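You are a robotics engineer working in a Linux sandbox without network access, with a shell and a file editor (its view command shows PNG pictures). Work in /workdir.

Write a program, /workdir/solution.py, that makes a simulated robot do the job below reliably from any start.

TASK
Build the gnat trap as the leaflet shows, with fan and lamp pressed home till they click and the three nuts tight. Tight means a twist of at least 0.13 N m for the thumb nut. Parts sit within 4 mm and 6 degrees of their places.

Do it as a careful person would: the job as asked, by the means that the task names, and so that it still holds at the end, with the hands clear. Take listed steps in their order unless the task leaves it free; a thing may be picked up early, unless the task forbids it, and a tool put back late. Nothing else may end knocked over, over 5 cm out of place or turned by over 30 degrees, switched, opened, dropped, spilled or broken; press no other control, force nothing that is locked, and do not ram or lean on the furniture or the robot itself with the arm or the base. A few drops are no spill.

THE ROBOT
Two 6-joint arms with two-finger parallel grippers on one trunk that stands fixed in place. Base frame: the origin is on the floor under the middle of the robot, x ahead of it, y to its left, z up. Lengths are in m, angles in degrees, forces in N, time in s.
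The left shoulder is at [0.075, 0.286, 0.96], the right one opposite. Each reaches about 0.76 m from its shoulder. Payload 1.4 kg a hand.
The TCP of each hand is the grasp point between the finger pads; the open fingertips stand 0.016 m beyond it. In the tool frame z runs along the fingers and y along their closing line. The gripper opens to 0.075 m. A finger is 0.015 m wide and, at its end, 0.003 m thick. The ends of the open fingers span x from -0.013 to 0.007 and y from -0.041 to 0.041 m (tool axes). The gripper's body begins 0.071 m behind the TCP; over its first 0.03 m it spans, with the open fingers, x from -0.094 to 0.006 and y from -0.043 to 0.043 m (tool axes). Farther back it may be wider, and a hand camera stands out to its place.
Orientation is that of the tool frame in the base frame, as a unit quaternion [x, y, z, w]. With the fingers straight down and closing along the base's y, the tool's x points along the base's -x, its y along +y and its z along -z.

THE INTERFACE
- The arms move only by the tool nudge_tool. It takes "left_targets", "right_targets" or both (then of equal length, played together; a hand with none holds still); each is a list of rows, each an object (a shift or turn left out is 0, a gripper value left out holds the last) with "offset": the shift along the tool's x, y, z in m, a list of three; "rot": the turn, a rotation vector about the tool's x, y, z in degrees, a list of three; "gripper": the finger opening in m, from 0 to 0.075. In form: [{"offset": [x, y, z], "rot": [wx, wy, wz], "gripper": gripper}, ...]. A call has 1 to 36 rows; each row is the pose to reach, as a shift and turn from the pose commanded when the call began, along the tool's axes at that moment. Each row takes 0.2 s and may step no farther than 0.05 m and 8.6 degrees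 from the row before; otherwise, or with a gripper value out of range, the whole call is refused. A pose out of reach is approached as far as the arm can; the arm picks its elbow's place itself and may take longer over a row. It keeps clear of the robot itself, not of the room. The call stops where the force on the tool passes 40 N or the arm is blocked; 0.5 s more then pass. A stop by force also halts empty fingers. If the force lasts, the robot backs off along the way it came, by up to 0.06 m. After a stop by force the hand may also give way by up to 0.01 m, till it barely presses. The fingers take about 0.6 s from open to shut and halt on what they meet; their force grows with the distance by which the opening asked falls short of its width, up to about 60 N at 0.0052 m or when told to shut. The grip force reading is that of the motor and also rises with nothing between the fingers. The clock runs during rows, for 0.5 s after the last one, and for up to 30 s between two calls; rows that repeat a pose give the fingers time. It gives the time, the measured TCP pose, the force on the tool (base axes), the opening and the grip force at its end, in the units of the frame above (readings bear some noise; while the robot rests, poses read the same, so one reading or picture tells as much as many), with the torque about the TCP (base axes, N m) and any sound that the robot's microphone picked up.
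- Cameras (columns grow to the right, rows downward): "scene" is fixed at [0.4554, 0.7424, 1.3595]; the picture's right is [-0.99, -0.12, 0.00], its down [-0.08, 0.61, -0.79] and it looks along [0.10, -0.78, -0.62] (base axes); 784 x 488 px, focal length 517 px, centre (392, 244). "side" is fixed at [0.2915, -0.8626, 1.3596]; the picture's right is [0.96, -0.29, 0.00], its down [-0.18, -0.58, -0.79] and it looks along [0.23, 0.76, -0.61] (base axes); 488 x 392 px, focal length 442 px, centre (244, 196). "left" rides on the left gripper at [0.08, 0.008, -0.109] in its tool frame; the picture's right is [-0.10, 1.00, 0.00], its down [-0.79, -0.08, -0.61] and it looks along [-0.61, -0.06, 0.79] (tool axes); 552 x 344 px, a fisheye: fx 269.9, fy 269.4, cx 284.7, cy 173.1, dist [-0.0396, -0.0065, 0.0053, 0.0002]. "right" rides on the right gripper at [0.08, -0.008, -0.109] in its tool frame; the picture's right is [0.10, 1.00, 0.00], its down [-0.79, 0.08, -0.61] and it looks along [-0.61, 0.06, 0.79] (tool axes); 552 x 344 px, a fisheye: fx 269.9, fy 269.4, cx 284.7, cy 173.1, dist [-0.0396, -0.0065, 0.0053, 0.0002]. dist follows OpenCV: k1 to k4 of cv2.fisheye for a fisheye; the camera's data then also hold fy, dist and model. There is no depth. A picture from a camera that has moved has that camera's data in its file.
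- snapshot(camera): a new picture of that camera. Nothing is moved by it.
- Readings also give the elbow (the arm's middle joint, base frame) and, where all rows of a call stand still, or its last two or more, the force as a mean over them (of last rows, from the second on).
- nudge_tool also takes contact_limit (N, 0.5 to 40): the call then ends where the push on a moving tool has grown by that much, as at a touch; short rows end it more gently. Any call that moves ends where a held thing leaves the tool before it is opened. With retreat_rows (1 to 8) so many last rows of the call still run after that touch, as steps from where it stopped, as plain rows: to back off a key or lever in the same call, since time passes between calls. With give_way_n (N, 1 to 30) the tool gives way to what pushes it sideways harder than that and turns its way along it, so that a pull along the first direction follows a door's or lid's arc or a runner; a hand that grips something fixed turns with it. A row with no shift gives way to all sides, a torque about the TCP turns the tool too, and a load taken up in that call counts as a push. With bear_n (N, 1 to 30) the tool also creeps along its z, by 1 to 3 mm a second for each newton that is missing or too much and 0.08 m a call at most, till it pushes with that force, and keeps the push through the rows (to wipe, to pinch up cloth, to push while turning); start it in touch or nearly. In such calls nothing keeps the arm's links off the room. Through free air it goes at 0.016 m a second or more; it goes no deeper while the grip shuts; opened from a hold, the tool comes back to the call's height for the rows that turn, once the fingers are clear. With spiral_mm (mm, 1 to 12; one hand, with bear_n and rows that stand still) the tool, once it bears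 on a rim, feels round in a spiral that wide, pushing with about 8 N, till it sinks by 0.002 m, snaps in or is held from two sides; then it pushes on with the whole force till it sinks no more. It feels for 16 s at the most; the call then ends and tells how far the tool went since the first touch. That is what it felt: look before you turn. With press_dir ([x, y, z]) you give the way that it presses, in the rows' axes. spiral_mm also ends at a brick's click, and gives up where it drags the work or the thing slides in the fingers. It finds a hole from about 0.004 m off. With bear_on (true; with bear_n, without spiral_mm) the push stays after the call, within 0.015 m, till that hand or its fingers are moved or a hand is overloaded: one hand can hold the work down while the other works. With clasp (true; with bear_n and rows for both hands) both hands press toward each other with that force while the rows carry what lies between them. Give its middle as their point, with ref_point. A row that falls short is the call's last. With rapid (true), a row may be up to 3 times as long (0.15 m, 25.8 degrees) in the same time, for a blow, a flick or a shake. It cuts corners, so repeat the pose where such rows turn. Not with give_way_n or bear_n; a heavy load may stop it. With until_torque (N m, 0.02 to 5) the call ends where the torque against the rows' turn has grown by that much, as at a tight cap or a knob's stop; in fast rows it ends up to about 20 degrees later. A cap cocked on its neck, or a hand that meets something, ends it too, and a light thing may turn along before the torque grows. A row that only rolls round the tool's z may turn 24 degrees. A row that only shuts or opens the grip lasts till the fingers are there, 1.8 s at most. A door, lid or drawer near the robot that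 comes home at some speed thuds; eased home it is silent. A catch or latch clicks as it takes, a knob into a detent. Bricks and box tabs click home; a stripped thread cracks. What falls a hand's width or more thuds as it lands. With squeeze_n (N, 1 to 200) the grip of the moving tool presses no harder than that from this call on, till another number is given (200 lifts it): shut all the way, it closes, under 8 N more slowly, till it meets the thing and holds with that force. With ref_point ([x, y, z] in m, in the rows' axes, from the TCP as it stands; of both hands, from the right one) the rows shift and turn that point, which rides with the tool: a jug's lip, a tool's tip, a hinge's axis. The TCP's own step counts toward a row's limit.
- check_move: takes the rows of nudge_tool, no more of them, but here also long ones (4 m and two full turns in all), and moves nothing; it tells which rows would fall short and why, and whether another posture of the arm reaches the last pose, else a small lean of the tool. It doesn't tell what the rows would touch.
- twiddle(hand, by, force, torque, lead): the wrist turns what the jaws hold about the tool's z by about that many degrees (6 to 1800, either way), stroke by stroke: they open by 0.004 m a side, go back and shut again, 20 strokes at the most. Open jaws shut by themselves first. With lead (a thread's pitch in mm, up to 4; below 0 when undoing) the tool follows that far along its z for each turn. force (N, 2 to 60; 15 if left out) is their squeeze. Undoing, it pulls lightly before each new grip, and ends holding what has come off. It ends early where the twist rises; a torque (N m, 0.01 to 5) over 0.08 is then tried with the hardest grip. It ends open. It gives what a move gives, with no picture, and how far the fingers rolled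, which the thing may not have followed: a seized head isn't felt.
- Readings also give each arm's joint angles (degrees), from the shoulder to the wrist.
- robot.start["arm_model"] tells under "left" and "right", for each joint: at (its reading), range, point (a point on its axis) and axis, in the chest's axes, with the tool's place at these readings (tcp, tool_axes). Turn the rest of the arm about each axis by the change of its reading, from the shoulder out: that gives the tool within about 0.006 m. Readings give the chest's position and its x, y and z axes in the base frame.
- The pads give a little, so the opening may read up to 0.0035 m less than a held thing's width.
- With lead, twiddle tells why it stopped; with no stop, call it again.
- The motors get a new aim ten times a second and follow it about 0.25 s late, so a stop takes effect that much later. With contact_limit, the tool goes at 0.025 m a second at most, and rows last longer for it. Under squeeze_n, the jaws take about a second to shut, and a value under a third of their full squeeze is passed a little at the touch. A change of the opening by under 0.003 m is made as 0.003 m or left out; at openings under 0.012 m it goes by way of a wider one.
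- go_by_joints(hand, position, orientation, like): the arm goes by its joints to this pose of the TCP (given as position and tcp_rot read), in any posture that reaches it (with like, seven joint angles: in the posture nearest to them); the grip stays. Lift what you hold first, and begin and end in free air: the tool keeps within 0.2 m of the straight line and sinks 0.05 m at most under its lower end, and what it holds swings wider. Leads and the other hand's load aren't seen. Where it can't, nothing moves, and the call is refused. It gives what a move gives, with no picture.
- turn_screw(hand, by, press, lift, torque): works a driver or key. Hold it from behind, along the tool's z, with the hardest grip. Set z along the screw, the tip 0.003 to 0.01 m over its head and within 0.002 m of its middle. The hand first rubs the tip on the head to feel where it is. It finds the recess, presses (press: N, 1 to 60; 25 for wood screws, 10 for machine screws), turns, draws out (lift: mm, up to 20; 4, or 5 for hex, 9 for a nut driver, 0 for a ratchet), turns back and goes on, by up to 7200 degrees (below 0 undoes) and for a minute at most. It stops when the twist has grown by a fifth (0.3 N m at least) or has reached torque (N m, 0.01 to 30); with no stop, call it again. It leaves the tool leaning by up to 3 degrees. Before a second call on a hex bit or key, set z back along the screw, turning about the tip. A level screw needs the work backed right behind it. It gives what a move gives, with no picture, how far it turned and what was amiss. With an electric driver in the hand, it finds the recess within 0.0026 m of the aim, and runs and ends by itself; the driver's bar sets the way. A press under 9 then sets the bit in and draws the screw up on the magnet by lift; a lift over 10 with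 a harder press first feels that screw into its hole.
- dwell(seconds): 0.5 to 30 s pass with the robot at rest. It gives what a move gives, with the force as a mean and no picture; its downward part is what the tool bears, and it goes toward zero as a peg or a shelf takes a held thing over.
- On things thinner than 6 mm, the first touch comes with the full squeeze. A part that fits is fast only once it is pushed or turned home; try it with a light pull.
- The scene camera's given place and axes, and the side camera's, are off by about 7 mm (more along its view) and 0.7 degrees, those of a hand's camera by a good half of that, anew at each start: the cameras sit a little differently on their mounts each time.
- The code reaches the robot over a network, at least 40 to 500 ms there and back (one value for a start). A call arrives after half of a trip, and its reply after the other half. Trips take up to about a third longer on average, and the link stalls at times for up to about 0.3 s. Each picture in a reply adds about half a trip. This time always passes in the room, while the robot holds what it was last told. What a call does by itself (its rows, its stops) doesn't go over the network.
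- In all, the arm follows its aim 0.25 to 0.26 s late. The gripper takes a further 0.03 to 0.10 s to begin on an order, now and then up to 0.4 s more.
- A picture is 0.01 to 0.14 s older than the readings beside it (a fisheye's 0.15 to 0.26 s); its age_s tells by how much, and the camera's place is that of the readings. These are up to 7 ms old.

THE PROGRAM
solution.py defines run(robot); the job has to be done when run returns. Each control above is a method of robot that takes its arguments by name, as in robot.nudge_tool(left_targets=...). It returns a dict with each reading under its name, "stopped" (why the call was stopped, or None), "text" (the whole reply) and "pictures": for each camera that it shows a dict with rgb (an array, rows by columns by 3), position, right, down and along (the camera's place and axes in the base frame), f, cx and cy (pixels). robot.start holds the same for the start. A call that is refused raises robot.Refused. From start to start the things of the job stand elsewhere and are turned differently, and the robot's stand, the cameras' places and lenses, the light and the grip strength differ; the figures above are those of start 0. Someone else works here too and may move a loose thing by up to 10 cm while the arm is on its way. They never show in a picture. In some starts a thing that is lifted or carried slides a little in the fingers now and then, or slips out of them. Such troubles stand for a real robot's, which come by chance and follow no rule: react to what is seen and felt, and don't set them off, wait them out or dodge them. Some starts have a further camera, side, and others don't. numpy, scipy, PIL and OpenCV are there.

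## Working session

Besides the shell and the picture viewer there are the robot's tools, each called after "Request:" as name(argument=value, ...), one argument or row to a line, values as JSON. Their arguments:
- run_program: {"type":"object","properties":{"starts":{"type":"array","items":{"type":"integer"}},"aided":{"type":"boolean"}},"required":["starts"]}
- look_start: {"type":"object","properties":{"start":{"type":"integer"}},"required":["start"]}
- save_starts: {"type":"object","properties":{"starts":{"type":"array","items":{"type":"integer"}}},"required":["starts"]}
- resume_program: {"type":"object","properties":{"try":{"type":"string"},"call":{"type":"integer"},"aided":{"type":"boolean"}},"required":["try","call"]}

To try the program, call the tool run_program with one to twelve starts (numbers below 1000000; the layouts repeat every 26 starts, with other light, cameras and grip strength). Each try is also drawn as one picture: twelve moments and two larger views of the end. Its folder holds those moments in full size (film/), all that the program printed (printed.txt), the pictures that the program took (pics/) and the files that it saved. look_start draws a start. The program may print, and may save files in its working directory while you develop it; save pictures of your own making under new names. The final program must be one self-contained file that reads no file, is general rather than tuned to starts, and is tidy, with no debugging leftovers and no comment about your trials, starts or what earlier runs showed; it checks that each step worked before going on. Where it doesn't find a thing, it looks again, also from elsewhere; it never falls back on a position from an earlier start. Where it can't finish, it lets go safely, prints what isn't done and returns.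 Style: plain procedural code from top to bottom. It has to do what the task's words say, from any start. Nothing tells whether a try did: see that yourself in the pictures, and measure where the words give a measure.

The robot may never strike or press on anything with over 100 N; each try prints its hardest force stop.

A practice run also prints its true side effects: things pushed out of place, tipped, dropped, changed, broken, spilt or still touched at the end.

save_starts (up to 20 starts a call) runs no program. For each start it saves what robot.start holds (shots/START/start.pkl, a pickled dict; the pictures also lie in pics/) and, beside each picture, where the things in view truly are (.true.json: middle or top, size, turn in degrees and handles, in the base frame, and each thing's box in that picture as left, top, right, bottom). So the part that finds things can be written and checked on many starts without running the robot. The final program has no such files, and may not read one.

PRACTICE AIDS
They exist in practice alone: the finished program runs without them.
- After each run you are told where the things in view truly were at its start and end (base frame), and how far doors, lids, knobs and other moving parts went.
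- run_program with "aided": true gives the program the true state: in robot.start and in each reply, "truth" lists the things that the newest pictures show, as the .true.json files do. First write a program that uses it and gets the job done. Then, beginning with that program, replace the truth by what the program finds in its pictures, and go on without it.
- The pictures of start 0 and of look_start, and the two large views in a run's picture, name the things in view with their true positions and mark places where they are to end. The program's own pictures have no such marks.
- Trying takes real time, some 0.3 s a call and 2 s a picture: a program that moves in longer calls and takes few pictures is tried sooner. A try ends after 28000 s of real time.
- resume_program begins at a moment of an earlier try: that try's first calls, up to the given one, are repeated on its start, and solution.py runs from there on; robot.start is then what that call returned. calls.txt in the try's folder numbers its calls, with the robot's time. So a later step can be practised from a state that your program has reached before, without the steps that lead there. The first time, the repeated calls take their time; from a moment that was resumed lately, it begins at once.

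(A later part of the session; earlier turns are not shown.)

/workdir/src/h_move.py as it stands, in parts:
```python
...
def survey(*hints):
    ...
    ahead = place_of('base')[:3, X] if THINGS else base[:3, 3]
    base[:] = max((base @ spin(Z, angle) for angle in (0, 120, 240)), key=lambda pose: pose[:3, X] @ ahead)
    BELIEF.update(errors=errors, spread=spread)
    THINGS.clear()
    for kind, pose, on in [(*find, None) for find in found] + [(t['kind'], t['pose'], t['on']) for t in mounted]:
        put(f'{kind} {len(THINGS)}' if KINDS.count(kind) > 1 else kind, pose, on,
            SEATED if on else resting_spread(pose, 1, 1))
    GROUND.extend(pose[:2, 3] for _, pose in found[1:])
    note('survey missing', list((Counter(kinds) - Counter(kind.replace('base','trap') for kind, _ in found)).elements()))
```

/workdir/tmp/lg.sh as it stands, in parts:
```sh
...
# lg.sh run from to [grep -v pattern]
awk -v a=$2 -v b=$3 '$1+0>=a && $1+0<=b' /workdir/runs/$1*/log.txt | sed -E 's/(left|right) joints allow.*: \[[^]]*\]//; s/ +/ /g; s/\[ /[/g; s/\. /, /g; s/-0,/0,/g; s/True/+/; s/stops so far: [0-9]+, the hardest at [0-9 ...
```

Request:
run_program(
  starts=[31,32,33,34,35,36,37,38,39,40,41,42],
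)

```text
start 31: the program ran to its end; ended at 2185 s after 957 calls; force stops 0; side effects: none; picture: runs/027_start31/film.png
truly, at the start (base frame, m): gnat trap base middle [0.567, 0.05, 0.807], turned -88.0 degrees; catch cup middle [0.497, 0.216, 0.74], turned -26.0 degrees; scent lure middle [0.571, 0.335, 0.732], turned 37.0 degrees; fan duct middle [0.642, 0.233, 0.737], turned 91.0 degrees; lamp grid middle [0.572, 0.429, 0.732], turned 79.0 degrees; rain roof middle [0.613, -0.143, 0.736], turned 179.0 degrees; short spacer middle [0.597, -0.366, 0.742], turned 110.0 degrees; long spacer middle [0.478, -0.122, 0.774], turned -93.0 degrees; short spacer middle [0.448, -0.321, 0.742], turned 122.0 degrees; long spacer middle [0.475, -0.172, 0.774], turned -93.0 degrees; short spacer middle [0.354, -0.072, 0.742], turned -156.0 degrees; long spacer middle [0.473, -0.222, 0.774], turned -93.0 degrees; fan rotor middle [0.431, 0.409, 0.73], turned -89.0 degrees; violet lamp middle [0.348, 0.156, 0.731], turned -166.0 degrees; thumb nut middle [0.433, -0.036, 0.726], turned -156.0 degrees; thumb nut middle [0.353, -0.265, 0.726], turned 49.0 degrees
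truly, at the end (base frame, m): gnat trap base middle [0.565, 0.052, 0.807], turned -89.0 degrees; catch cup middle [0.566, 0.051, 0.764], turned -55.0 degrees; scent lure middle [0.566, 0.05, 0.76], turned 36.0 degrees; fan duct middle [0.556, 0.065, 0.805], turned 31.0 degrees; lamp grid middle [0.565, 0.051, 0.828], turned 42.0 degrees; rain roof middle [0.52, -0.154, 0.753], turned 174.0 degrees; short spacer middle [0.533, -0.004, 0.766], turned 144.0 degrees; long spacer middle [0.629, 0.052, 0.838], turned -72.0 degrees; short spacer middle [0.532, 0.107, 0.766], turned 161.0 degrees; long spacer middle [0.533, 0.107, 0.838], turned -72.0 degrees; short spacer middle [0.629, 0.053, 0.766], turned -106.0 degrees; long spacer middle [0.534, -0.004, 0.838], turned -73.0 degrees; fan rotor middle [0.564, 0.05, 0.809], turned -148.0 degrees; violet lamp middle [0.565, 0.051, 0.849], turned 173.0 degrees; thumb nut middle [0.433, -0.036, 0.726], turned -156.0 degrees; thumb nut middle [0.353, -0.265, 0.726], turned 49.0 degrees
Trouble with the lure: the grip does not suit the place.
Trouble with the lure: the grip does not suit the place.
Trouble with the lure: the hand met something above the table.
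Trouble with the lure: the hand met something above the table.
Trouble with the roof: a part slipped out of the fingers.
Trouble with the roof: no roof is in sight.
Trouble with the roof: no roof is in sight.
Trouble with the roof: no roof is in sight.
Trouble with the roof: the hand met something above the table.
Trouble with the roof: no roof is in sight.
Not done: the roof, a nut, a nut's tightening, a nut, a nut's tightening, a nut, a nut's tightening

start 32: the program ran to its end; ended at 990 s after 465 calls; force stops 0; side effects: none; picture: runs/027_start32/film.png
truly, at the start (base frame, m): gnat trap base middle [0.522, -0.168, 0.807], turned -169.0 degrees; catch cup middle [0.35, 0.009, 0.74], turned 1.0 degrees; scent lure middle [0.347, -0.07, 0.732], turned -178.0 degrees; fan duct middle [0.526, 0.066, 0.737], turned -168.0 degrees; lamp grid middle [0.63, 0.227, 0.732], turned 102.0 degrees; rain roof middle [0.547, -0.408, 0.736], turned -85.0 degrees; short spacer middle [0.348, -0.604, 0.742], turned -72.0 degrees; long spacer middle [0.404, -0.334, 0.774], turned -93.0 degrees; short spacer middle [0.326, -0.246, 0.742], turned 130.0 degrees; long spacer middle [0.402, -0.383, 0.774], turned -93.0 degrees; short spacer middle [0.329, -0.2, 0.742], turned 158.0 degrees; long spacer middle [0.399, -0.433, 0.774], turned -93.0 degrees; fan rotor middle [0.356, 0.141, 0.73], turned -111.0 degrees; violet lamp middle [0.271, 0.145, 0.731], turned -128.0 degrees; thumb nut middle [0.527, -0.598, 0.726], turned -77.0 degrees; thumb nut middle [0.536, -0.548, 0.726], turned 177.0 degrees
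truly, at the end (base frame, m): gnat trap base middle [0.512, -0.161, 0.807], turned -169.0 degrees; catch cup middle [0.513, -0.161, 0.764], turned -60.0 degrees; scent lure middle [0.514, -0.161, 0.76], turned 177.0 degrees; fan duct middle [0.515, -0.178, 0.805], turned -169.0 degrees; lamp grid middle [0.63, 0.227, 0.732], turned 102.0 degrees; rain roof middle [0.547, -0.408, 0.736], turned -85.0 degrees; short spacer middle [0.452, -0.14, 0.766], turned -10.0 degrees; long spacer middle [0.404, -0.334, 0.774], turned -93.0 degrees; short spacer middle [0.561, -0.12, 0.766], turned 173.0 degrees; long spacer middle [0.402, -0.383, 0.774], turned -93.0 degrees; short spacer middle [0.525, -0.224, 0.766], turned 169.0 degrees; long spacer middle [0.399, -0.433, 0.774], turned -93.0 degrees; fan rotor middle [0.356, 0.141, 0.73], turned -111.0 degrees; violet lamp middle [0.271, 0.145, 0.731], turned -128.0 degrees; thumb nut middle [0.527, -0.598, 0.726], turned -77.0 degrees; thumb nut middle [0.536, -0.548, 0.726], turned 177.0 degrees
Trouble with a short spacer: the grip does not suit the place.
Trouble with the duct: no way in for the hand.
Trouble with the duct: no way in for the hand.
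Trouble with the duct: no way in for the hand.
Trouble with the duct: no way in for the hand.
Trouble with the duct: no way in for the hand.
Trouble with the duct: no way in for the hand.
Not done: the duct, the fan, the fan's click, the grid, the lamp, the lamp's click, a long spacer, a long spacer, a long spacer, the roof, a nut, a nut's tightening, a nut, a nut's tightening, a nut, a nut's tightening

start 33: the program ran to its end; ended at 1515 s after 597 calls; force stops 0; side effects: none; picture: runs/027_start33/film.png
truly, at the start (base frame, m): gnat trap base middle [0.492, -0.059, 0.807], turned -90.0 degrees; catch cup middle [0.378, 0.103, 0.74], turned -78.0 degrees; scent lure middle [0.342, -0.108, 0.732], turned -46.0 degrees; fan duct middle [0.544, 0.183, 0.737], turned 81.0 degrees; lamp grid middle [0.466, 0.364, 0.732], turned -67.0 degrees; rain roof middle [0.644, -0.338, 0.736], turned 152.0 degrees; short spacer middle [0.501, -0.226, 0.742], turned -168.0 degrees; long spacer middle [0.428, -0.218, 0.774], turned -113.0 degrees; short spacer middle [0.412, -0.379, 0.742], turned 101.0 degrees; long spacer middle [0.409, -0.264, 0.774], turned -113.0 degrees; short spacer middle [0.498, -0.484, 0.742], turned 47.0 degrees; long spacer middle [0.39, -0.311, 0.774], turned -113.0 degrees; fan rotor middle [0.346, 0.209, 0.73], turned -19.0 degrees; violet lamp middle [0.298, -0.038, 0.731], turned 143.0 degrees; thumb nut middle [0.46, -0.386, 0.726], turned 137.0 degrees; thumb nut middle [0.618, -0.063, 0.726], turned -121.0 degrees
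truly, at the end (base frame, m): gnat trap base middle [0.491, -0.057, 0.807], turned -92.0 degrees; catch cup middle [0.492, -0.057, 0.764], turned -96.0 degrees; scent lure middle [0.493, -0.058, 0.76], turned 2.0 degrees; fan duct middle [0.485, -0.043, 0.805], turned 28.0 degrees; lamp grid middle [0.492, -0.058, 0.828], turned -107.0 degrees; rain roof middle [0.644, -0.338, 0.736], turned 152.0 degrees; short spacer middle [0.457, -0.111, 0.766], turned 62.0 degrees; long spacer middle [0.428, -0.218, 0.774], turned -113.0 degrees; short spacer middle [0.555, -0.059, 0.766], turned 120.0 degrees; long spacer middle [0.409, -0.264, 0.774], turned -113.0 degrees; short spacer middle [0.461, -0.001, 0.766], turned 104.0 degrees; long spacer middle [0.39, -0.311, 0.774], turned -113.0 degrees; fan rotor middle [0.494, -0.057, 0.809], turned -31.0 degrees; violet lamp middle [0.298, -0.038, 0.731], turned 143.0 degrees; thumb nut middle [0.46, -0.386, 0.726], turned 137.0 degrees; thumb nut middle [0.618, -0.063, 0.726], turned -121.0 degrees
Trouble with the fan: no free way for the hand.
Trouble with the lamp: no hand can take the lamp.
Trouble with the lamp: the hand met something above the table.
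Trouble with the lamp: no hand can take the lamp.
Trouble with the lamp: no hand can take the lamp.
Trouble with the lamp: no hand can take the lamp.
Trouble with the lamp: no hand can take the lamp.
Not done: the lamp, the lamp's click, a long spacer, a long spacer, a long spacer, the roof, a nut, a nut's tightening, a nut, a nut's tightening, a nut, a nut's tightening

start 34: the program ran to its end; ended at 196 s after 80 calls; force stops 0; side effects: none; picture: runs/027_start34/film.png
truly, at the start (base frame, m): gnat trap base middle [0.5, -0.157, 0.807], turned -88.0 degrees; catch cup middle [0.452, 0.019, 0.74], turned -74.0 degrees; scent lure middle [0.467, 0.144, 0.732], turned -120.0 degrees; fan duct middle [0.65, 0.038, 0.737], turned -72.0 degrees; lamp grid middle [0.531, 0.277, 0.732], turned 107.0 degrees; rain roof middle [0.545, -0.364, 0.736], turned 176.0 degrees; short spacer middle [0.318, -0.226, 0.742], turned 79.0 degrees; long spacer middle [0.399, -0.313, 0.774], turned -90.0 degrees; short spacer middle [0.356, -0.212, 0.742], turned 77.0 degrees; long spacer middle [0.399, -0.363, 0.774], turned -90.0 degrees; short spacer middle [0.414, -0.546, 0.742], turned -117.0 degrees; long spacer middle [0.399, -0.413, 0.774], turned -90.0 degrees; fan rotor middle [0.396, 0.227, 0.73], turned 115.0 degrees; violet lamp middle [0.305, 0.075, 0.731], turned -136.0 degrees; thumb nut middle [0.539, -0.615, 0.726], turned -170.0 degrees; thumb nut middle [0.466, -0.542, 0.726], turned -76.0 degrees
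truly, at the end (base frame, m): gnat trap base middle [0.5, -0.157, 0.807], turned -88.0 degrees; catch cup middle [0.501, -0.158, 0.764], turned -108.0 degrees; scent lure middle [0.467, 0.144, 0.732], turned -120.0 degrees; fan duct middle [0.65, 0.038, 0.737], turned -72.0 degrees; lamp grid middle [0.531, 0.277, 0.732], turned 107.0 degrees; rain roof middle [0.545, -0.364, 0.736], turned 176.0 degrees; short spacer middle [0.318, -0.226, 0.742], turned 79.0 degrees; long spacer middle [0.399, -0.313, 0.774], turned -90.0 degrees; short spacer middle [0.356, -0.212, 0.742], turned 77.0 degrees; long spacer middle [0.399, -0.363, 0.774], turned -90.0 degrees; short spacer middle [0.414, -0.546, 0.742], turned -117.0 degrees; long spacer middle [0.399, -0.413, 0.774], turned -90.0 degrees; fan rotor middle [0.396, 0.227, 0.73], turned 115.0 degrees; violet lamp middle [0.305, 0.075, 0.731], turned -136.0 degrees; thumb nut middle [0.539, -0.615, 0.726], turned -170.0 degrees; thumb nut middle [0.466, -0.542, 0.726], turned -76.0 degrees
Trouble with the cup: no way in for the hand.
Trouble with the cup: no way in for the hand.
Trouble with the cup: no way in for the hand.
Trouble with the cup: no way in for the hand.
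Trouble with the cup: no way in for the hand.
Trouble with the cup: no way in for the hand.
Not done: the cup, the lure, a short spacer, a short spacer, a short spacer, the duct, the fan, the fan's click, the grid, the lamp, the lamp's click, a long spacer, a long spacer, a long spacer, the roof, a nut, a nut's tightening, a nut, a nut's tightening, a nut, a nut's tightening

start 35: the program ran to its end; ended at 3318 s after 1409 calls; force stops 0; side effects: none; picture: runs/027_start35/film.png
truly, at the start (base frame, m): gnat trap base middle [0.531, -0.089, 0.807], turned -97.0 degrees; catch cup middle [0.393, 0.406, 0.74], turned 21.0 degrees; scent lure middle [0.364, 0.158, 0.732], turned -176.0 degrees; fan duct middle [0.538, 0.135, 0.737], turned -60.0 degrees; lamp grid middle [0.569, 0.346, 0.732], turned 26.0 degrees; rain roof middle [0.591, -0.309, 0.736], turned 80.0 degrees; short spacer middle [0.368, -0.306, 0.752], turned -72.0 degrees; long spacer middle [0.426, -0.254, 0.774], turned -98.0 degrees; short spacer middle [0.385, -0.423, 0.742], turned -1.0 degrees; long spacer middle [0.419, -0.304, 0.774], turned -98.0 degrees; short spacer middle [0.373, -0.226, 0.752], turned -99.0 degrees; long spacer middle [0.412, -0.353, 0.774], turned -98.0 degrees; fan rotor middle [0.451, 0.3, 0.73], turned -93.0 degrees; violet lamp middle [0.391, -0.158, 0.731], turned 160.0 degrees; thumb nut middle [0.322, -0.159, 0.726], turned 49.0 degrees; thumb nut middle [0.312, -0.428, 0.726], turned 18.0 degrees
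truly, at the end (base frame, m): gnat trap base middle [0.523, -0.09, 0.807], turned -98.0 degrees; catch cup middle [0.523, -0.091, 0.764], turned -51.0 degrees; scent lure middle [0.524, -0.09, 0.76], turned 117.0 degrees; fan duct middle [0.539, -0.092, 0.805], turned -98.0 degrees; lamp grid middle [0.523, -0.088, 0.828], turned 9.0 degrees; rain roof middle [0.523, -0.09, 0.898], turned 142.0 degrees; short spacer middle [0.483, -0.14, 0.766], turned -78.0 degrees; long spacer middle [0.483, -0.14, 0.838], turned -89.0 degrees; short spacer middle [0.499, -0.031, 0.766], turned 42.0 degrees; long spacer middle [0.586, -0.099, 0.838], turned -79.0 degrees; short spacer middle [0.586, -0.099, 0.766], turned -74.0 degrees; long spacer middle [0.499, -0.03, 0.838], turned -63.0 degrees; fan rotor middle [0.523, -0.091, 0.809], turned -105.0 degrees; violet lamp middle [0.523, -0.088, 0.849], turned -76.0 degrees; thumb nut middle [0.586, -0.099, 0.893], turned 5.0 degrees; thumb nut middle [0.499, -0.031, 0.893], turned 12.0 degrees
Trouble with a short spacer: the grip does not suit the place.
Trouble with a short spacer: the grip does not suit the place.
Trouble with the roof: the roof does not go in.
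Trouble with a nut: no nut is in sight.
The gnat trap is built.

start 36: the program ran to its end; ended at 1546 s after 665 calls; force stops 0; side effects: none; picture: runs/027_start36/film.png
truly, at the start (base frame, m): gnat trap base middle [0.588, 0.008, 0.807], turned 178.0 degrees; catch cup middle [0.36, 0.039, 0.74], turned 121.0 degrees; scent lure middle [0.552, 0.142, 0.732], turned 67.0 degrees; fan duct middle [0.5, 0.343, 0.737], turned -172.0 degrees; lamp grid middle [0.33, 0.239, 0.732], turned 95.0 degrees; rain roof middle [0.528, -0.332, 0.736], turned -106.0 degrees; short spacer middle [0.491, -0.177, 0.742], turned -93.0 degrees; long spacer middle [0.372, -0.224, 0.774], turned -95.0 degrees; short spacer middle [0.521, -0.11, 0.742], turned 163.0 degrees; long spacer middle [0.368, -0.273, 0.774], turned -95.0 degrees; short spacer middle [0.448, -0.511, 0.742], turned -2.0 degrees; long spacer middle [0.364, -0.323, 0.774], turned -95.0 degrees; fan rotor middle [0.445, 0.21, 0.73], turned 171.0 degrees; violet lamp middle [0.3, -0.105, 0.731], turned 141.0 degrees; thumb nut middle [0.613, -0.497, 0.726], turned 65.0 degrees; thumb nut middle [0.524, -0.525, 0.726], turned 9.0 degrees
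truly, at the end (base frame, m): gnat trap base middle [0.582, 0.023, 0.807], turned 167.0 degrees; catch cup middle [0.583, 0.022, 0.764], turned 135.0 degrees; scent lure middle [0.583, 0.022, 0.76], turned 92.0 degrees; fan duct middle [0.5, 0.343, 0.737], turned -172.0 degrees; lamp grid middle [0.33, 0.239, 0.732], turned 95.0 degrees; rain roof middle [0.528, -0.332, 0.736], turned -106.0 degrees; short spacer middle [0.536, 0.066, 0.766], turned -57.0 degrees; long spacer middle [0.372, -0.224, 0.774], turned -95.0 degrees; short spacer middle [0.643, 0.042, 0.766], turned 169.0 degrees; long spacer middle [0.368, -0.273, 0.774], turned -95.0 degrees; short spacer middle [0.383, -0.154, 0.727], turned 107.0 degrees; long spacer middle [0.364, -0.323, 0.774], turned -95.0 degrees; fan rotor middle [0.445, 0.21, 0.73], turned 171.0 degrees; violet lamp middle [0.3, -0.105, 0.731], turned 141.0 degrees; thumb nut middle [0.613, -0.497, 0.726], turned 65.0 degrees; thumb nut middle [0.524, -0.525, 0.726], turned 9.0 degrees
Trouble with a short spacer: the short does not go in.
Trouble with a short spacer: no hand can take the short.
Trouble with a short spacer: no hand can take the short.
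Trouble with a short spacer: no hand can take the short.
Trouble with a short spacer: no hand can take the short.
Trouble with a short spacer: the hand met something above the table.
Trouble with a short spacer: no hand can take the short.
Not done: a short spacer, the duct, the fan, the fan's click, the grid, the lamp, the lamp's click, a long spacer, a long spacer, a long spacer, the roof, a nut, a nut's tightening, a nut, a nut's tightening, a nut, a nut's tightening

start 37: the program ran to its end; ended at 1393 s after 513 calls; force stops 0; side effects: none; picture: runs/027_start37/film.png
truly, at the start (base frame, m): gnat trap base middle [0.579, -0.06, 0.807], turned -83.0 degrees; catch cup middle [0.475, 0.157, 0.74], turned 90.0 degrees; scent lure middle [0.394, 0.131, 0.732], turned 4.0 degrees; fan duct middle [0.654, 0.141, 0.737], turned 148.0 degrees; lamp grid middle [0.788, 0.389, 0.732], turned 96.0 degrees; rain roof middle [0.698, -0.285, 0.736], turned 154.0 degrees; short spacer middle [0.415, -0.418, 0.742], turned 19.0 degrees; long spacer middle [0.466, -0.223, 0.774], turned -90.0 degrees; short spacer middle [0.538, -0.319, 0.742], turned 153.0 degrees; long spacer middle [0.466, -0.273, 0.774], turned -90.0 degrees; short spacer middle [0.482, -0.505, 0.742], turned 58.0 degrees; long spacer middle [0.466, -0.323, 0.774], turned -90.0 degrees; fan rotor middle [0.471, 0.298, 0.73], turned -101.0 degrees; violet lamp middle [0.441, 0.047, 0.731], turned -137.0 degrees; thumb nut middle [0.435, -0.13, 0.726], turned -69.0 degrees; thumb nut middle [0.734, -0.075, 0.726], turned 85.0 degrees
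truly, at the end (base frame, m): gnat trap base middle [0.58, -0.06, 0.807], turned -83.0 degrees; catch cup middle [0.581, -0.06, 0.764], turned 70.0 degrees; scent lure middle [0.581, -0.06, 0.76], turned -51.0 degrees; fan duct middle [0.574, -0.075, 0.805], turned 157.0 degrees; lamp grid middle [0.788, 0.389, 0.732], turned 96.0 degrees; rain roof middle [0.698, -0.285, 0.736], turned 154.0 degrees; short spacer middle [0.541, -0.009, 0.766], turned 64.0 degrees; long spacer middle [0.466, -0.223, 0.774], turned -90.0 degrees; short spacer middle [0.555, -0.119, 0.766], turned 98.0 degrees; long spacer middle [0.466, -0.273, 0.774], turned -90.0 degrees; short spacer middle [0.643, -0.052, 0.766], turned 111.0 degrees; long spacer middle [0.466, -0.323, 0.774], turned -90.0 degrees; fan rotor middle [0.581, -0.062, 0.809], turned -87.0 degrees; violet lamp middle [0.441, 0.047, 0.731], turned -137.0 degrees; thumb nut middle [0.435, -0.13, 0.726], turned -69.0 degrees; thumb nut middle [0.734, -0.075, 0.726], turned 85.0 degrees
Trouble with the grid: no hand can take the grid.
Trouble with the grid: the hand met something above the table.
Trouble with the grid: the hand met something above the table.
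Trouble with the grid: no hand can take the grid.
Trouble with the grid: no hand can take the grid.
Trouble with the grid: no hand can take the grid.
Not done: the grid, the lamp, the lamp's click, a long spacer, a long spacer, a long spacer, the roof, a nut, a nut's tightening, a nut, a nut's tightening, a nut, a nut's tightening

start 38: the program ran to its end; ended at 2361 s after 1036 calls; force stops 0; side effects: none; picture: runs/027_start38/film.png
truly, at the start (base frame, m): gnat trap base middle [0.49, -0.06, 0.807], turned -90.0 degrees; catch cup middle [0.412, 0.105, 0.74], turned -154.0 degrees; scent lure middle [0.38, 0.272, 0.732], turned -117.0 degrees; fan duct middle [0.553, 0.16, 0.737], turned 96.0 degrees; lamp grid middle [0.55, 0.295, 0.732], turned -90.0 degrees; rain roof middle [0.587, -0.303, 0.736], turned -176.0 degrees; short spacer middle [0.646, -0.081, 0.742], turned 80.0 degrees; long spacer middle [0.392, -0.195, 0.774], turned -89.0 degrees; short spacer middle [0.276, -0.174, 0.742], turned 44.0 degrees; long spacer middle [0.393, -0.245, 0.774], turned -89.0 degrees; short spacer middle [0.352, -0.201, 0.752], turned -40.0 degrees; long spacer middle [0.394, -0.295, 0.774], turned -89.0 degrees; fan rotor middle [0.478, 0.417, 0.73], turned 57.0 degrees; violet lamp middle [0.354, -0.123, 0.731], turned 146.0 degrees; thumb nut middle [0.511, -0.519, 0.726], turned 28.0 degrees; thumb nut middle [0.447, -0.195, 0.726], turned -67.0 degrees
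truly, at the end (base frame, m): gnat trap base middle [0.486, -0.062, 0.807], turned -95.0 degrees; catch cup middle [0.486, -0.063, 0.764], turned -170.0 degrees; scent lure middle [0.486, -0.063, 0.76], turned -123.0 degrees; fan duct middle [0.479, -0.048, 0.805], turned 25.0 degrees; lamp grid middle [0.484, -0.064, 0.828], turned -149.0 degrees; rain roof middle [0.485, -0.062, 0.898], turned -95.0 degrees; short spacer middle [0.448, -0.115, 0.766], turned 68.0 degrees; long spacer middle [0.448, -0.115, 0.838], turned -88.0 degrees; short spacer middle [0.549, -0.069, 0.766], turned 25.0 degrees; long spacer middle [0.459, -0.004, 0.838], turned -57.0 degrees; short spacer middle [0.459, -0.004, 0.766], turned -47.0 degrees; long spacer middle [0.549, -0.068, 0.838], turned -64.0 degrees; fan rotor middle [0.486, -0.062, 0.809], turned 27.0 degrees; violet lamp middle [0.484, -0.064, 0.849], turned -67.0 degrees; thumb nut middle [0.459, -0.004, 0.893], turned 72.0 degrees; thumb nut middle [0.449, -0.115, 0.893], turned -65.0 degrees
The gnat trap is built.

start 39: the program ran to its end; ended at 2869 s after 1175 calls; force stops 0; side effects: none; picture: runs/027_start39/film.png
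truly, at the start (base frame, m): gnat trap base middle [0.496, -0.105, 0.807], turned -87.0 degrees; catch cup middle [0.349, 0.147, 0.74], turned 101.0 degrees; scent lure middle [0.394, 0.03, 0.732], turned -178.0 degrees; fan duct middle [0.524, 0.082, 0.737], turned 24.0 degrees; lamp grid middle [0.59, 0.255, 0.732], turned -21.0 degrees; rain roof middle [0.635, -0.443, 0.736], turned -6.0 degrees; short spacer middle [0.629, -0.171, 0.742], turned 16.0 degrees; long spacer middle [0.432, -0.264, 0.774], turned -92.0 degrees; short spacer middle [0.351, -0.423, 0.742], turned -10.0 degrees; long spacer middle [0.431, -0.314, 0.774], turned -92.0 degrees; short spacer middle [0.273, -0.11, 0.742], turned 158.0 degrees; long spacer middle [0.429, -0.364, 0.774], turned -92.0 degrees; fan rotor middle [0.374, 0.276, 0.73], turned -9.0 degrees; violet lamp middle [0.523, -0.304, 0.731], turned -169.0 degrees; thumb nut middle [0.313, -0.222, 0.726], turned -92.0 degrees; thumb nut middle [0.368, -0.489, 0.726], turned -87.0 degrees
truly, at the end (base frame, m): gnat trap base middle [0.494, -0.105, 0.807], turned -91.0 degrees; catch cup middle [0.494, -0.105, 0.764], turned 81.0 degrees; scent lure middle [0.493, -0.104, 0.76], turned 136.0 degrees; fan duct middle [0.487, -0.091, 0.805], turned 29.0 degrees; lamp grid middle [0.494, -0.104, 0.828], turned -74.0 degrees; rain roof middle [0.494, -0.105, 0.898], turned 29.0 degrees; short spacer middle [0.558, -0.106, 0.766], turned -2.0 degrees; long spacer middle [0.463, -0.049, 0.838], turned -63.0 degrees; short spacer middle [0.462, -0.16, 0.766], turned -47.0 degrees; long spacer middle [0.558, -0.106, 0.838], turned -85.0 degrees; short spacer middle [0.464, -0.05, 0.766], turned -175.0 degrees; long spacer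 middle [0.461, -0.16, 0.838], turned -84.0 degrees; fan rotor middle [0.496, -0.105, 0.809], turned -8.0 degrees; violet lamp middle [0.494, -0.104, 0.849], turned -168.0 degrees; thumb nut middle [0.462, -0.16, 0.893], turned -154.0 degrees; thumb nut middle [0.558, -0.106, 0.893], turned -77.0 degrees
Trouble with the duct: the duct does not go in.
Trouble with the lamp: the hand met something.
Trouble with a nut: the hand met something.
Trouble with a nut: the hand met something.
The gnat trap is built.

start 40: the program ran to its end; ended at 3142 s after 1231 calls; force stops 0; side effects: none; picture: runs/027_start40/film.png
truly, at the start (base frame, m): gnat trap base middle [0.637, -0.047, 0.807], turned 105.0 degrees; catch cup middle [0.447, 0.089, 0.74], turned -167.0 degrees; scent lure middle [0.362, 0.218, 0.732], turned -27.0 degrees; fan duct middle [0.595, 0.141, 0.737], turned 94.0 degrees; lamp grid middle [0.742, 0.275, 0.732], turned -160.0 degrees; rain roof middle [0.619, -0.288, 0.736], turned -93.0 degrees; short spacer middle [0.48, 0.006, 0.742], turned 13.0 degrees; long spacer middle [0.472, -0.187, 0.774], turned -88.0 degrees; short spacer middle [0.737, -0.335, 0.742], turned 80.0 degrees; long spacer middle [0.474, -0.237, 0.774], turned -88.0 degrees; short spacer middle [0.379, -0.35, 0.742], turned 145.0 degrees; long spacer middle [0.476, -0.287, 0.774], turned -88.0 degrees; fan rotor middle [0.416, 0.3, 0.73], turned 122.0 degrees; violet lamp middle [0.459, -0.068, 0.731], turned -168.0 degrees; thumb nut middle [0.36, -0.138, 0.726], turned 84.0 degrees; thumb nut middle [0.479, -0.373, 0.726], turned 41.0 degrees
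truly, at the end (base frame, m): gnat trap base middle [0.635, -0.041, 0.807], turned 100.0 degrees; catch cup middle [0.636, -0.04, 0.764], turned -173.0 degrees; fan duct middle [0.62, -0.044, 0.805], turned 100.0 degrees; lamp grid middle [0.637, -0.039, 0.828], turned 151.0 degrees; rain roof middle [0.636, -0.04, 0.898], turned -20.0 degrees; short spacer middle [0.676, -0.089, 0.766], turned -17.0 degrees; long spacer middle [0.658, 0.02, 0.838], turned -62.0 degrees; short spacer middle [0.657, 0.019, 0.766], turned 85.0 degrees; long spacer middle [0.573, -0.051, 0.838], turned -71.0 degrees; short spacer middle [0.572, -0.051, 0.766], turned 157.0 degrees; long spacer middle [0.677, -0.089, 0.838], turned -69.0 degrees; fan rotor middle [0.636, -0.039, 0.809], turned 64.0 degrees; violet lamp middle [0.637, -0.039, 0.849], turned -133.0 degrees; thumb nut middle [0.7, -0.084, 0.897], turned 154.0 degrees; thumb nut middle [0.479, -0.373, 0.726], turned 41.0 degrees; thumb nut middle [0.435, -0.488, 0.726], turned 23.0 degrees
Trouble with the lure: the grip does not suit the place.
Trouble with the lure: the fingers missed the lure.
Trouble with the lure: the hand met something above the table.
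Trouble with the lure: the grip does not suit the place.
Trouble with a nut's tightening: the fingers missed the nut.
Trouble with a nut's tightening: the hand met something above the table.
Trouble with a nut's tightening: the fingers missed the nut.
Trouble with a nut's tightening: the hand met something above the table.
Trouble with a nut's tightening: the fingers missed the nut.
Trouble with a nut's tightening: the fingers missed the nut.
Not done: a nut's tightening, a nut, a nut's tightening, a nut, a nut's tightening

start 41: the program ran to its end; ended at 2526 s after 1107 calls; force stops 0; side effects: none; picture: runs/027_start41/film.png
truly, at the start (base frame, m): gnat trap base middle [0.484, -0.114, 0.807], turned -88.0 degrees; catch cup middle [0.359, 0.087, 0.74], turned -172.0 degrees; scent lure middle [0.455, 0.154, 0.732], turned -18.0 degrees; fan duct middle [0.596, 0.097, 0.737], turned 175.0 degrees; lamp grid middle [0.535, 0.266, 0.732], turned 88.0 degrees; rain roof middle [0.61, -0.334, 0.736], turned -2.0 degrees; short spacer middle [0.471, -0.373, 0.742], turned -106.0 degrees; long spacer middle [0.374, -0.295, 0.774], turned -95.0 degrees; short spacer middle [0.45, -0.228, 0.742], turned 177.0 degrees; long spacer middle [0.369, -0.345, 0.774], turned -95.0 degrees; short spacer middle [0.638, -0.499, 0.742], turned -79.0 degrees; long spacer middle [0.364, -0.394, 0.774], turned -95.0 degrees; fan rotor middle [0.383, 0.318, 0.73], turned -160.0 degrees; violet lamp middle [0.441, 0.206, 0.731], turned -126.0 degrees; thumb nut middle [0.377, -0.232, 0.726], turned 83.0 degrees; thumb nut middle [0.32, -0.48, 0.726], turned 157.0 degrees
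truly, at the end (base frame, m): gnat trap base middle [0.46, -0.122, 0.807], turned -102.0 degrees; catch cup middle [0.459, -0.122, 0.764], turned 163.0 degrees; scent lure middle [0.459, -0.122, 0.76], turned -84.0 degrees; fan duct middle [0.449, -0.134, 0.805], turned 138.0 degrees; lamp grid middle [0.461, -0.122, 0.828], turned 22.0 degrees; rain roof middle [0.461, -0.122, 0.898], turned 18.0 degrees; short spacer middle [0.417, -0.17, 0.766], turned -153.0 degrees; long spacer middle [0.522, -0.136, 0.838], turned -93.0 degrees; short spacer middle [0.453, -0.057, 0.766], turned -179.0 degrees; long spacer middle [0.441, -0.061, 0.838], turned -70.0 degrees; short spacer middle [0.523, -0.136, 0.766], turned -65.0 degrees; long spacer middle [0.417, -0.169, 0.838], turned -76.0 degrees; fan rotor middle [0.459, -0.123, 0.809], turned -163.0 degrees; violet lamp middle [0.461, -0.122, 0.848], turned 144.0 degrees; thumb nut middle [0.417, -0.17, 0.893], turned 54.0 degrees; thumb nut middle [0.441, -0.061, 0.893], turned 45.0 degrees
Trouble with the lamp: the grip does not suit the place.
The gnat trap is built.

start 42: the program ran to its end; ended at 2415 s after 1164 calls; force stops 0; side effects: none; picture: runs/027_start42/film.png
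truly, at the start (base frame, m): gnat trap base middle [0.57, -0.061, 0.807], turned -91.0 degrees; catch cup middle [0.456, 0.209, 0.74], turned -172.0 degrees; scent lure middle [0.601, 0.225, 0.732], turned 7.0 degrees; fan duct middle [0.659, 0.119, 0.737], turned -8.0 degrees; lamp grid middle [0.76, 0.332, 0.732], turned 179.0 degrees; rain roof middle [0.632, -0.267, 0.736], turned -105.0 degrees; short spacer middle [0.554, -0.441, 0.742], turned -69.0 degrees; long spacer middle [0.48, -0.221, 0.774], turned -91.0 degrees; short spacer middle [0.615, -0.445, 0.742], turned 70.0 degrees; long spacer middle [0.48, -0.271, 0.774], turned -91.0 degrees; short spacer middle [0.396, -0.111, 0.742], turned 45.0 degrees; long spacer middle [0.479, -0.321, 0.774], turned -91.0 degrees; fan rotor middle [0.455, 0.112, 0.73], turned -81.0 degrees; violet lamp middle [0.4, 0.031, 0.731], turned -140.0 degrees; thumb nut middle [0.42, -0.155, 0.726], turned -13.0 degrees; thumb nut middle [0.554, -0.514, 0.726], turned -5.0 degrees
truly, at the end (base frame, m): gnat trap base middle [0.554, -0.07, 0.807], turned -104.0 degrees; catch cup middle [0.553, -0.069, 0.764], turned 149.0 degrees; scent lure middle [0.553, -0.068, 0.76], turned 7.0 degrees; fan duct middle [0.549, -0.053, 0.805], turned 16.0 degrees; lamp grid middle [0.553, -0.068, 0.828], turned 159.0 degrees; rain roof middle [0.554, -0.069, 0.898], turned -104.0 degrees; short spacer middle [0.51, -0.116, 0.766], turned -65.0 degrees; long spacer middle [0.51, -0.115, 0.838], turned -93.0 degrees; short spacer middle [0.536, -0.007, 0.766], turned 108.0 degrees; long spacer middle [0.536, -0.008, 0.838], turned -62.0 degrees; short spacer middle [0.617, -0.084, 0.766], turned 16.0 degrees; long spacer middle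 [0.616, -0.085, 0.838], turned -71.0 degrees; fan rotor middle [0.554, -0.07, 0.809], turned -99.0 degrees; violet lamp middle [0.553, -0.068, 0.849], turned 156.0 degrees; thumb nut middle [0.536, -0.008, 0.893], turned -20.0 degrees; thumb nut middle [0.616, -0.085, 0.893], turned -65.0 degrees
Trouble with the lamp: the hand met something.
The gnat trap is built.
```

```bash
cd /workdir; for s in 31 32 33 34 35 36 37 38 39 40 41 42; do echo "== $s: $(grep -E 'TROUBLE|survey missing' runs/027_start$s/log.txt | sed -E 's/TROUBLE //; s/survey missing/sm/; s/ +/ /g' | grep -v 'sm \[\]' | awk '{printf "%s;", $0}' | sed 's/the hand met something above the table/MET_ABOVE/g; s/the grip does not suit the place/UNSUIT/g; s/no hand can take the/NOTAKE/g; s/no way in for the hand/NOWAYIN/g; s/the fingers missed/MISSED/g') $(tail -1 runs/027_start$s/log.txt)"; done; grep -h "tight" runs/027_start*/log.txt | grep -v "==" | grep -v TROUBLE
```

```text
== 31:  101 UNSUIT 1427; 178 UNSUIT 1427; 207 MET_ABOVE 1163; 228 MET_ABOVE 1163; 744 a part slipped out of the fingers 1049; 789 sm ['roof']; 789 no roof is in sight 1576; 831 sm ['roof']; 831 no roof is in sight 1576; 873 sm ['roof']; 873 no roof is in sight 1576; 911 MET_ABOVE 1163; 955 sm ['roof']; 955 no roof is in sight 1576;  957 == end real 4066 cpu 683
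== 32:  145 UNSUIT 1427; 457 NOWAYIN 1116; 458 NOWAYIN 1116; 459 NOWAYIN 1116; 460 NOWAYIN 1116; 461 NOWAYIN 1116; 462 NOWAYIN 1116;  465 == end real 2700 cpu 500
== 33:  262 no free way for the hand 1118; 387 NOTAKE lamp 1569; 425 MET_ABOVE 1163; 469 NOTAKE lamp 1569; 511 NOTAKE lamp 1569; 553 NOTAKE lamp 1569; 595 NOTAKE lamp 1569;  597 == end real 3759 cpu 852
== 34:  70 NOWAYIN 1116; 73 NOWAYIN 1116; 74 NOWAYIN 1116; 75 NOWAYIN 1116; 76 NOWAYIN 1116; 77 NOWAYIN 1116;   80 == end real 558 cpu 88
== 35:  151 UNSUIT 1432; 227 UNSUIT 1432; 888 the roof does not go in 1503; 941 sm ['nut'];1231 no nut is in sight 1576; 1409 == end real 7086 cpu 811
== 36:  374 the short does not go in 1503; 474 NOTAKE short 1569; 516 NOTAKE short 1569; 558 NOTAKE short 1569; 600 NOTAKE short 1569; 619 MET_ABOVE 1163; 663 NOTAKE short 1569;  665 == end real 7677 cpu 4447
== 37:  305 NOTAKE grid 1569; 343 MET_ABOVE 1163; 383 MET_ABOVE 1163; 427 NOTAKE grid 1569; 469 NOTAKE grid 1569; 511 NOTAKE grid 1569;  513 == end real 4003 cpu 1069
== 38:  1036 == end real 5821 cpu 592
== 39:  341 the duct does not go in 1503; 542 the hand met something 1089; 778 the hand met something 1089; 780 the hand met something 1089; 1175 == end real 6249 cpu 680
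== 40:  109 UNSUIT 1427; 172 MISSED the lure 1419; 194 MET_ABOVE 1163; 285 UNSUIT 1427;1003 MISSED the nut 1640;1025 MET_ABOVE 1163;1078 MISSED the nut 1640;1119 MET_ABOVE 1163;1172 MISSED the nut 1640;1226 MISSED the nut 1640; 1231 == end real 4864 cpu 699
== 41:  445 UNSUIT 1427; 1107 == end real 6067 cpu 540
== 42:  539 the hand met something 1089; 1164 == end real 5897 cpu 504
1091 tight True 167.02 2155.0 base [530.1 -98.6] -6.32
1229 tight True 166.98 2230.0 base [529.8 -96.7] -6.0
1406 tight True 166.99 2230.0 base [524.5 -95.2] -9.55
 756 tight True 167.07 2370.0 base [479.7 -60.3] -3.74
 895 tight True 166.92 2330.0 base [478.8 -61.1] -3.49
1033 tight True 166.98 2340.0 base [475.  -60.3] -5.53
 923 tight True 167.0 2230.0 base [ 494.2 -113.2] -0.07
1042 tight True 166.99 2165.0 base [ 494.  -111.3] 0.07
1172 tight True 167.01 2240.0 base [ 490.8 -111.5] -2.04
 806 tight True 166.99 2230.0 base [ 485.8 -124.4] 1.99
 973 tight True 167.0 2330.0 base [ 471.5 -129. ] -10.79
1104 tight True 167.03 2245.0 base [ 467.8 -127.9] -12.91
 898 tight True 166.99 2330.0 base [544.7 -65.3] -10.35
1023 tight True 166.85 2200.0 base [543.4 -67. ] -10.17
1162 tight True 166.96 2260.0 base [541.7 -64.6] -13.38
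```

View /workdir/runs/027_start38/film.png

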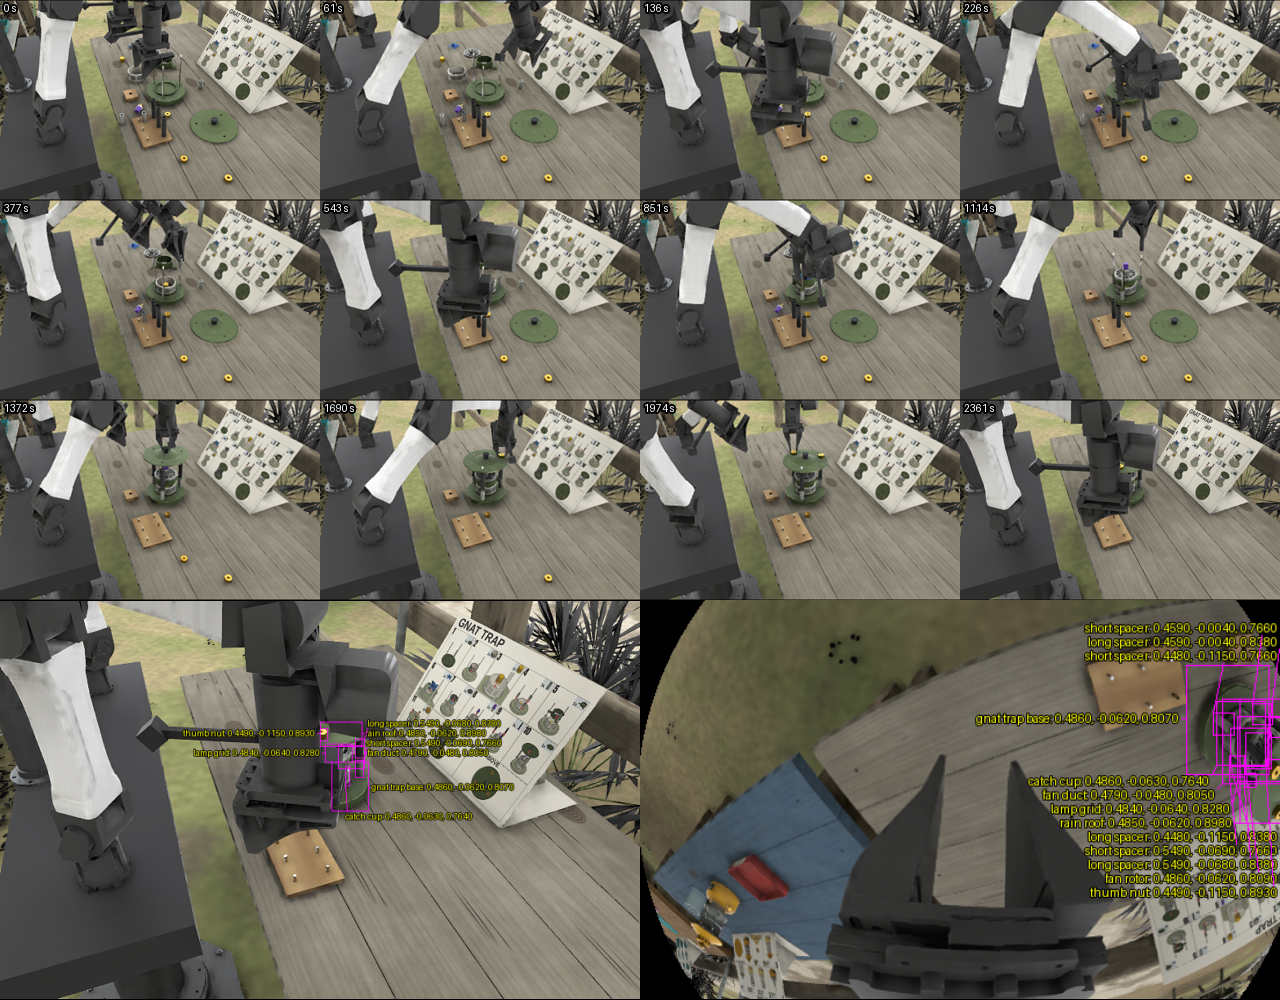

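```bash
cd /workdir && for s in 35 38 39 41 42; do echo "== $s"; grep -E " (twist|idle|tight|thread|plan turn) " runs/027_start$s/log.txt | sed -E 's/ +/ /g; s/\[ /[/' | awk '{ if($2=="twist") printf "%d:%s ", $3,$4; else if($2=="idle") printf "| i%s F%s ", $3,$6; else if($2=="tight") printf "\n"; else if ($2=="thread") printf "th%s ",$3; else printf "%s %s %s %s: ", $6,$7,$8,$9}'; done
```

```text
== 35
th50 right 50 70.0 -30.0: | i-0.01 F16.8] 2125:0.17 2140:0.27 2155:0.22 
th60 right 35 65.0 -35.0: | i-0.02 F19.7] 2125:0.11 2140:0.2 2155:0.19 2170:0.13 2185:0.19 2200:0.15 | i-0.12 F18.3] 2215:0.28 2230:0.35 
th60 right 35 40.0 -60.0: | i0.02 F18.6] 2125:0.07 2150:0.12 2165:0.12 2180:0.18 2195:0.18 2200:0.17 | i-0.09 F18.0] 2215:0.63 2230:0.31 
== 38
th55 right 35 75.0 -25.0: | i-0.06 F17.7] 2125:0.07 2150:0.07 2175:0.12 2190:0.11 2200:0.09 | i-0.05 F19.0] 2225:0.09 2250:0.13 2265:0.1 2290:0.11 2300:0.1 | i-0.08 F17.9] 2325:0.12 2340:0.2 2355:0.29 2370:0.49 
th60 left 35 -10.0 -110.0: | i-0.01 F18.2] 2125:0.06 2150:0.04 2175:0.06 2200:0.03 | i-0.04 F14.8] 2225:0.09 2250:0.15 2265:0.11 2280:0.1 2300:0.13 | i-0.12 F16.7] 2315:0.24 2330:0.29 
th60 right 35 40.0 -60.0: | i-0.05 F14.9] 2125:0.06 2150:0.06 2175:0.05 2200:0.08 | i-0.03 F16.8] 2225:0.04 2250:0.04 2275:0.07 2300:0.08 | i-0.05 F18.9] 2325:0.23 2340:0.4 
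== 39
th60 right 35 65.0 -35.0: | i0.01 F18.4] 2125:0.06 2150:0.11 2165:0.2 2180:0.25 2195:-0.06 2200:0.13 | i-0.11 F18.5] 2215:0.34 2230:0.26 
th60 right 35 55.0 -45.0: | i0.05 F19.0] 2125:0.05 2150:0.23 2165:0.41 
th60 right 35 30.0 -70.0: | i0.0 F18.4] 2125:0.05 2150:0.16 2165:-0.08 2190:0.08 2200:0.09 | i-0.09 F20.7] 2225:0.36 2240:0.27 
== 41
th60 right 35 60.0 -40.0: | i-0.0 F20.6] 2125:0.13 2140:0.24 2155:0.12 2170:0.12 2185:0.21 2200:0.18 | i0.03 F17.7] 2215:0.23 2230:0.22 
th60 right 35 50.0 -50.0: | i-0.05 F18.2] 2125:0.09 2150:0.05 2175:0.1 2200:0.13 | i-0.06 F18.9] 2215:0.15 2230:0.19 2245:0.17 2260:0.17 2275:0.17 2290:0.13 2300:0.15 | i-0.1 F19.0] 2315:0.58 2330:0.27 
th60 right 35 30.0 -70.0: | i-0.02 F18.0] 2125:0.06 2150:0.08 2175:0.11 2190:0.07 2200:0.12 | i-0.1 F17.2] 2215:0.21 2230:0.26 2245:0.28 
== 42
th40 right 55 72.5 -27.5: | i-0.01 F17.4] 2125:0.01 2150:0.09 2175:0.04 2200:0.17 | i0.05 F17.3] 2215:0.17 2230:0.26 2245:0.15 2260:0.13 2275:0.17 2290:0.17 2300:0.22 | i-0.22 F17.4] 2315:0.49 2330:0.49 
th50 left 45 15.0 -85.0: | i-0.1 F17.1] 2125:0.14 2140:0.15 2155:0.12 2170:0.15 2185:0.22 2200:0.25 
th60 right 35 50.0 -50.0: | i-0.06 F18.3] 2125:0.12 2140:0.18 2155:0.14 2170:0.15 2185:0.13 2200:0.14 | i-0.1 F18.0] 2215:0.14 2230:0.19 2245:0.23 2260:0.24 
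```

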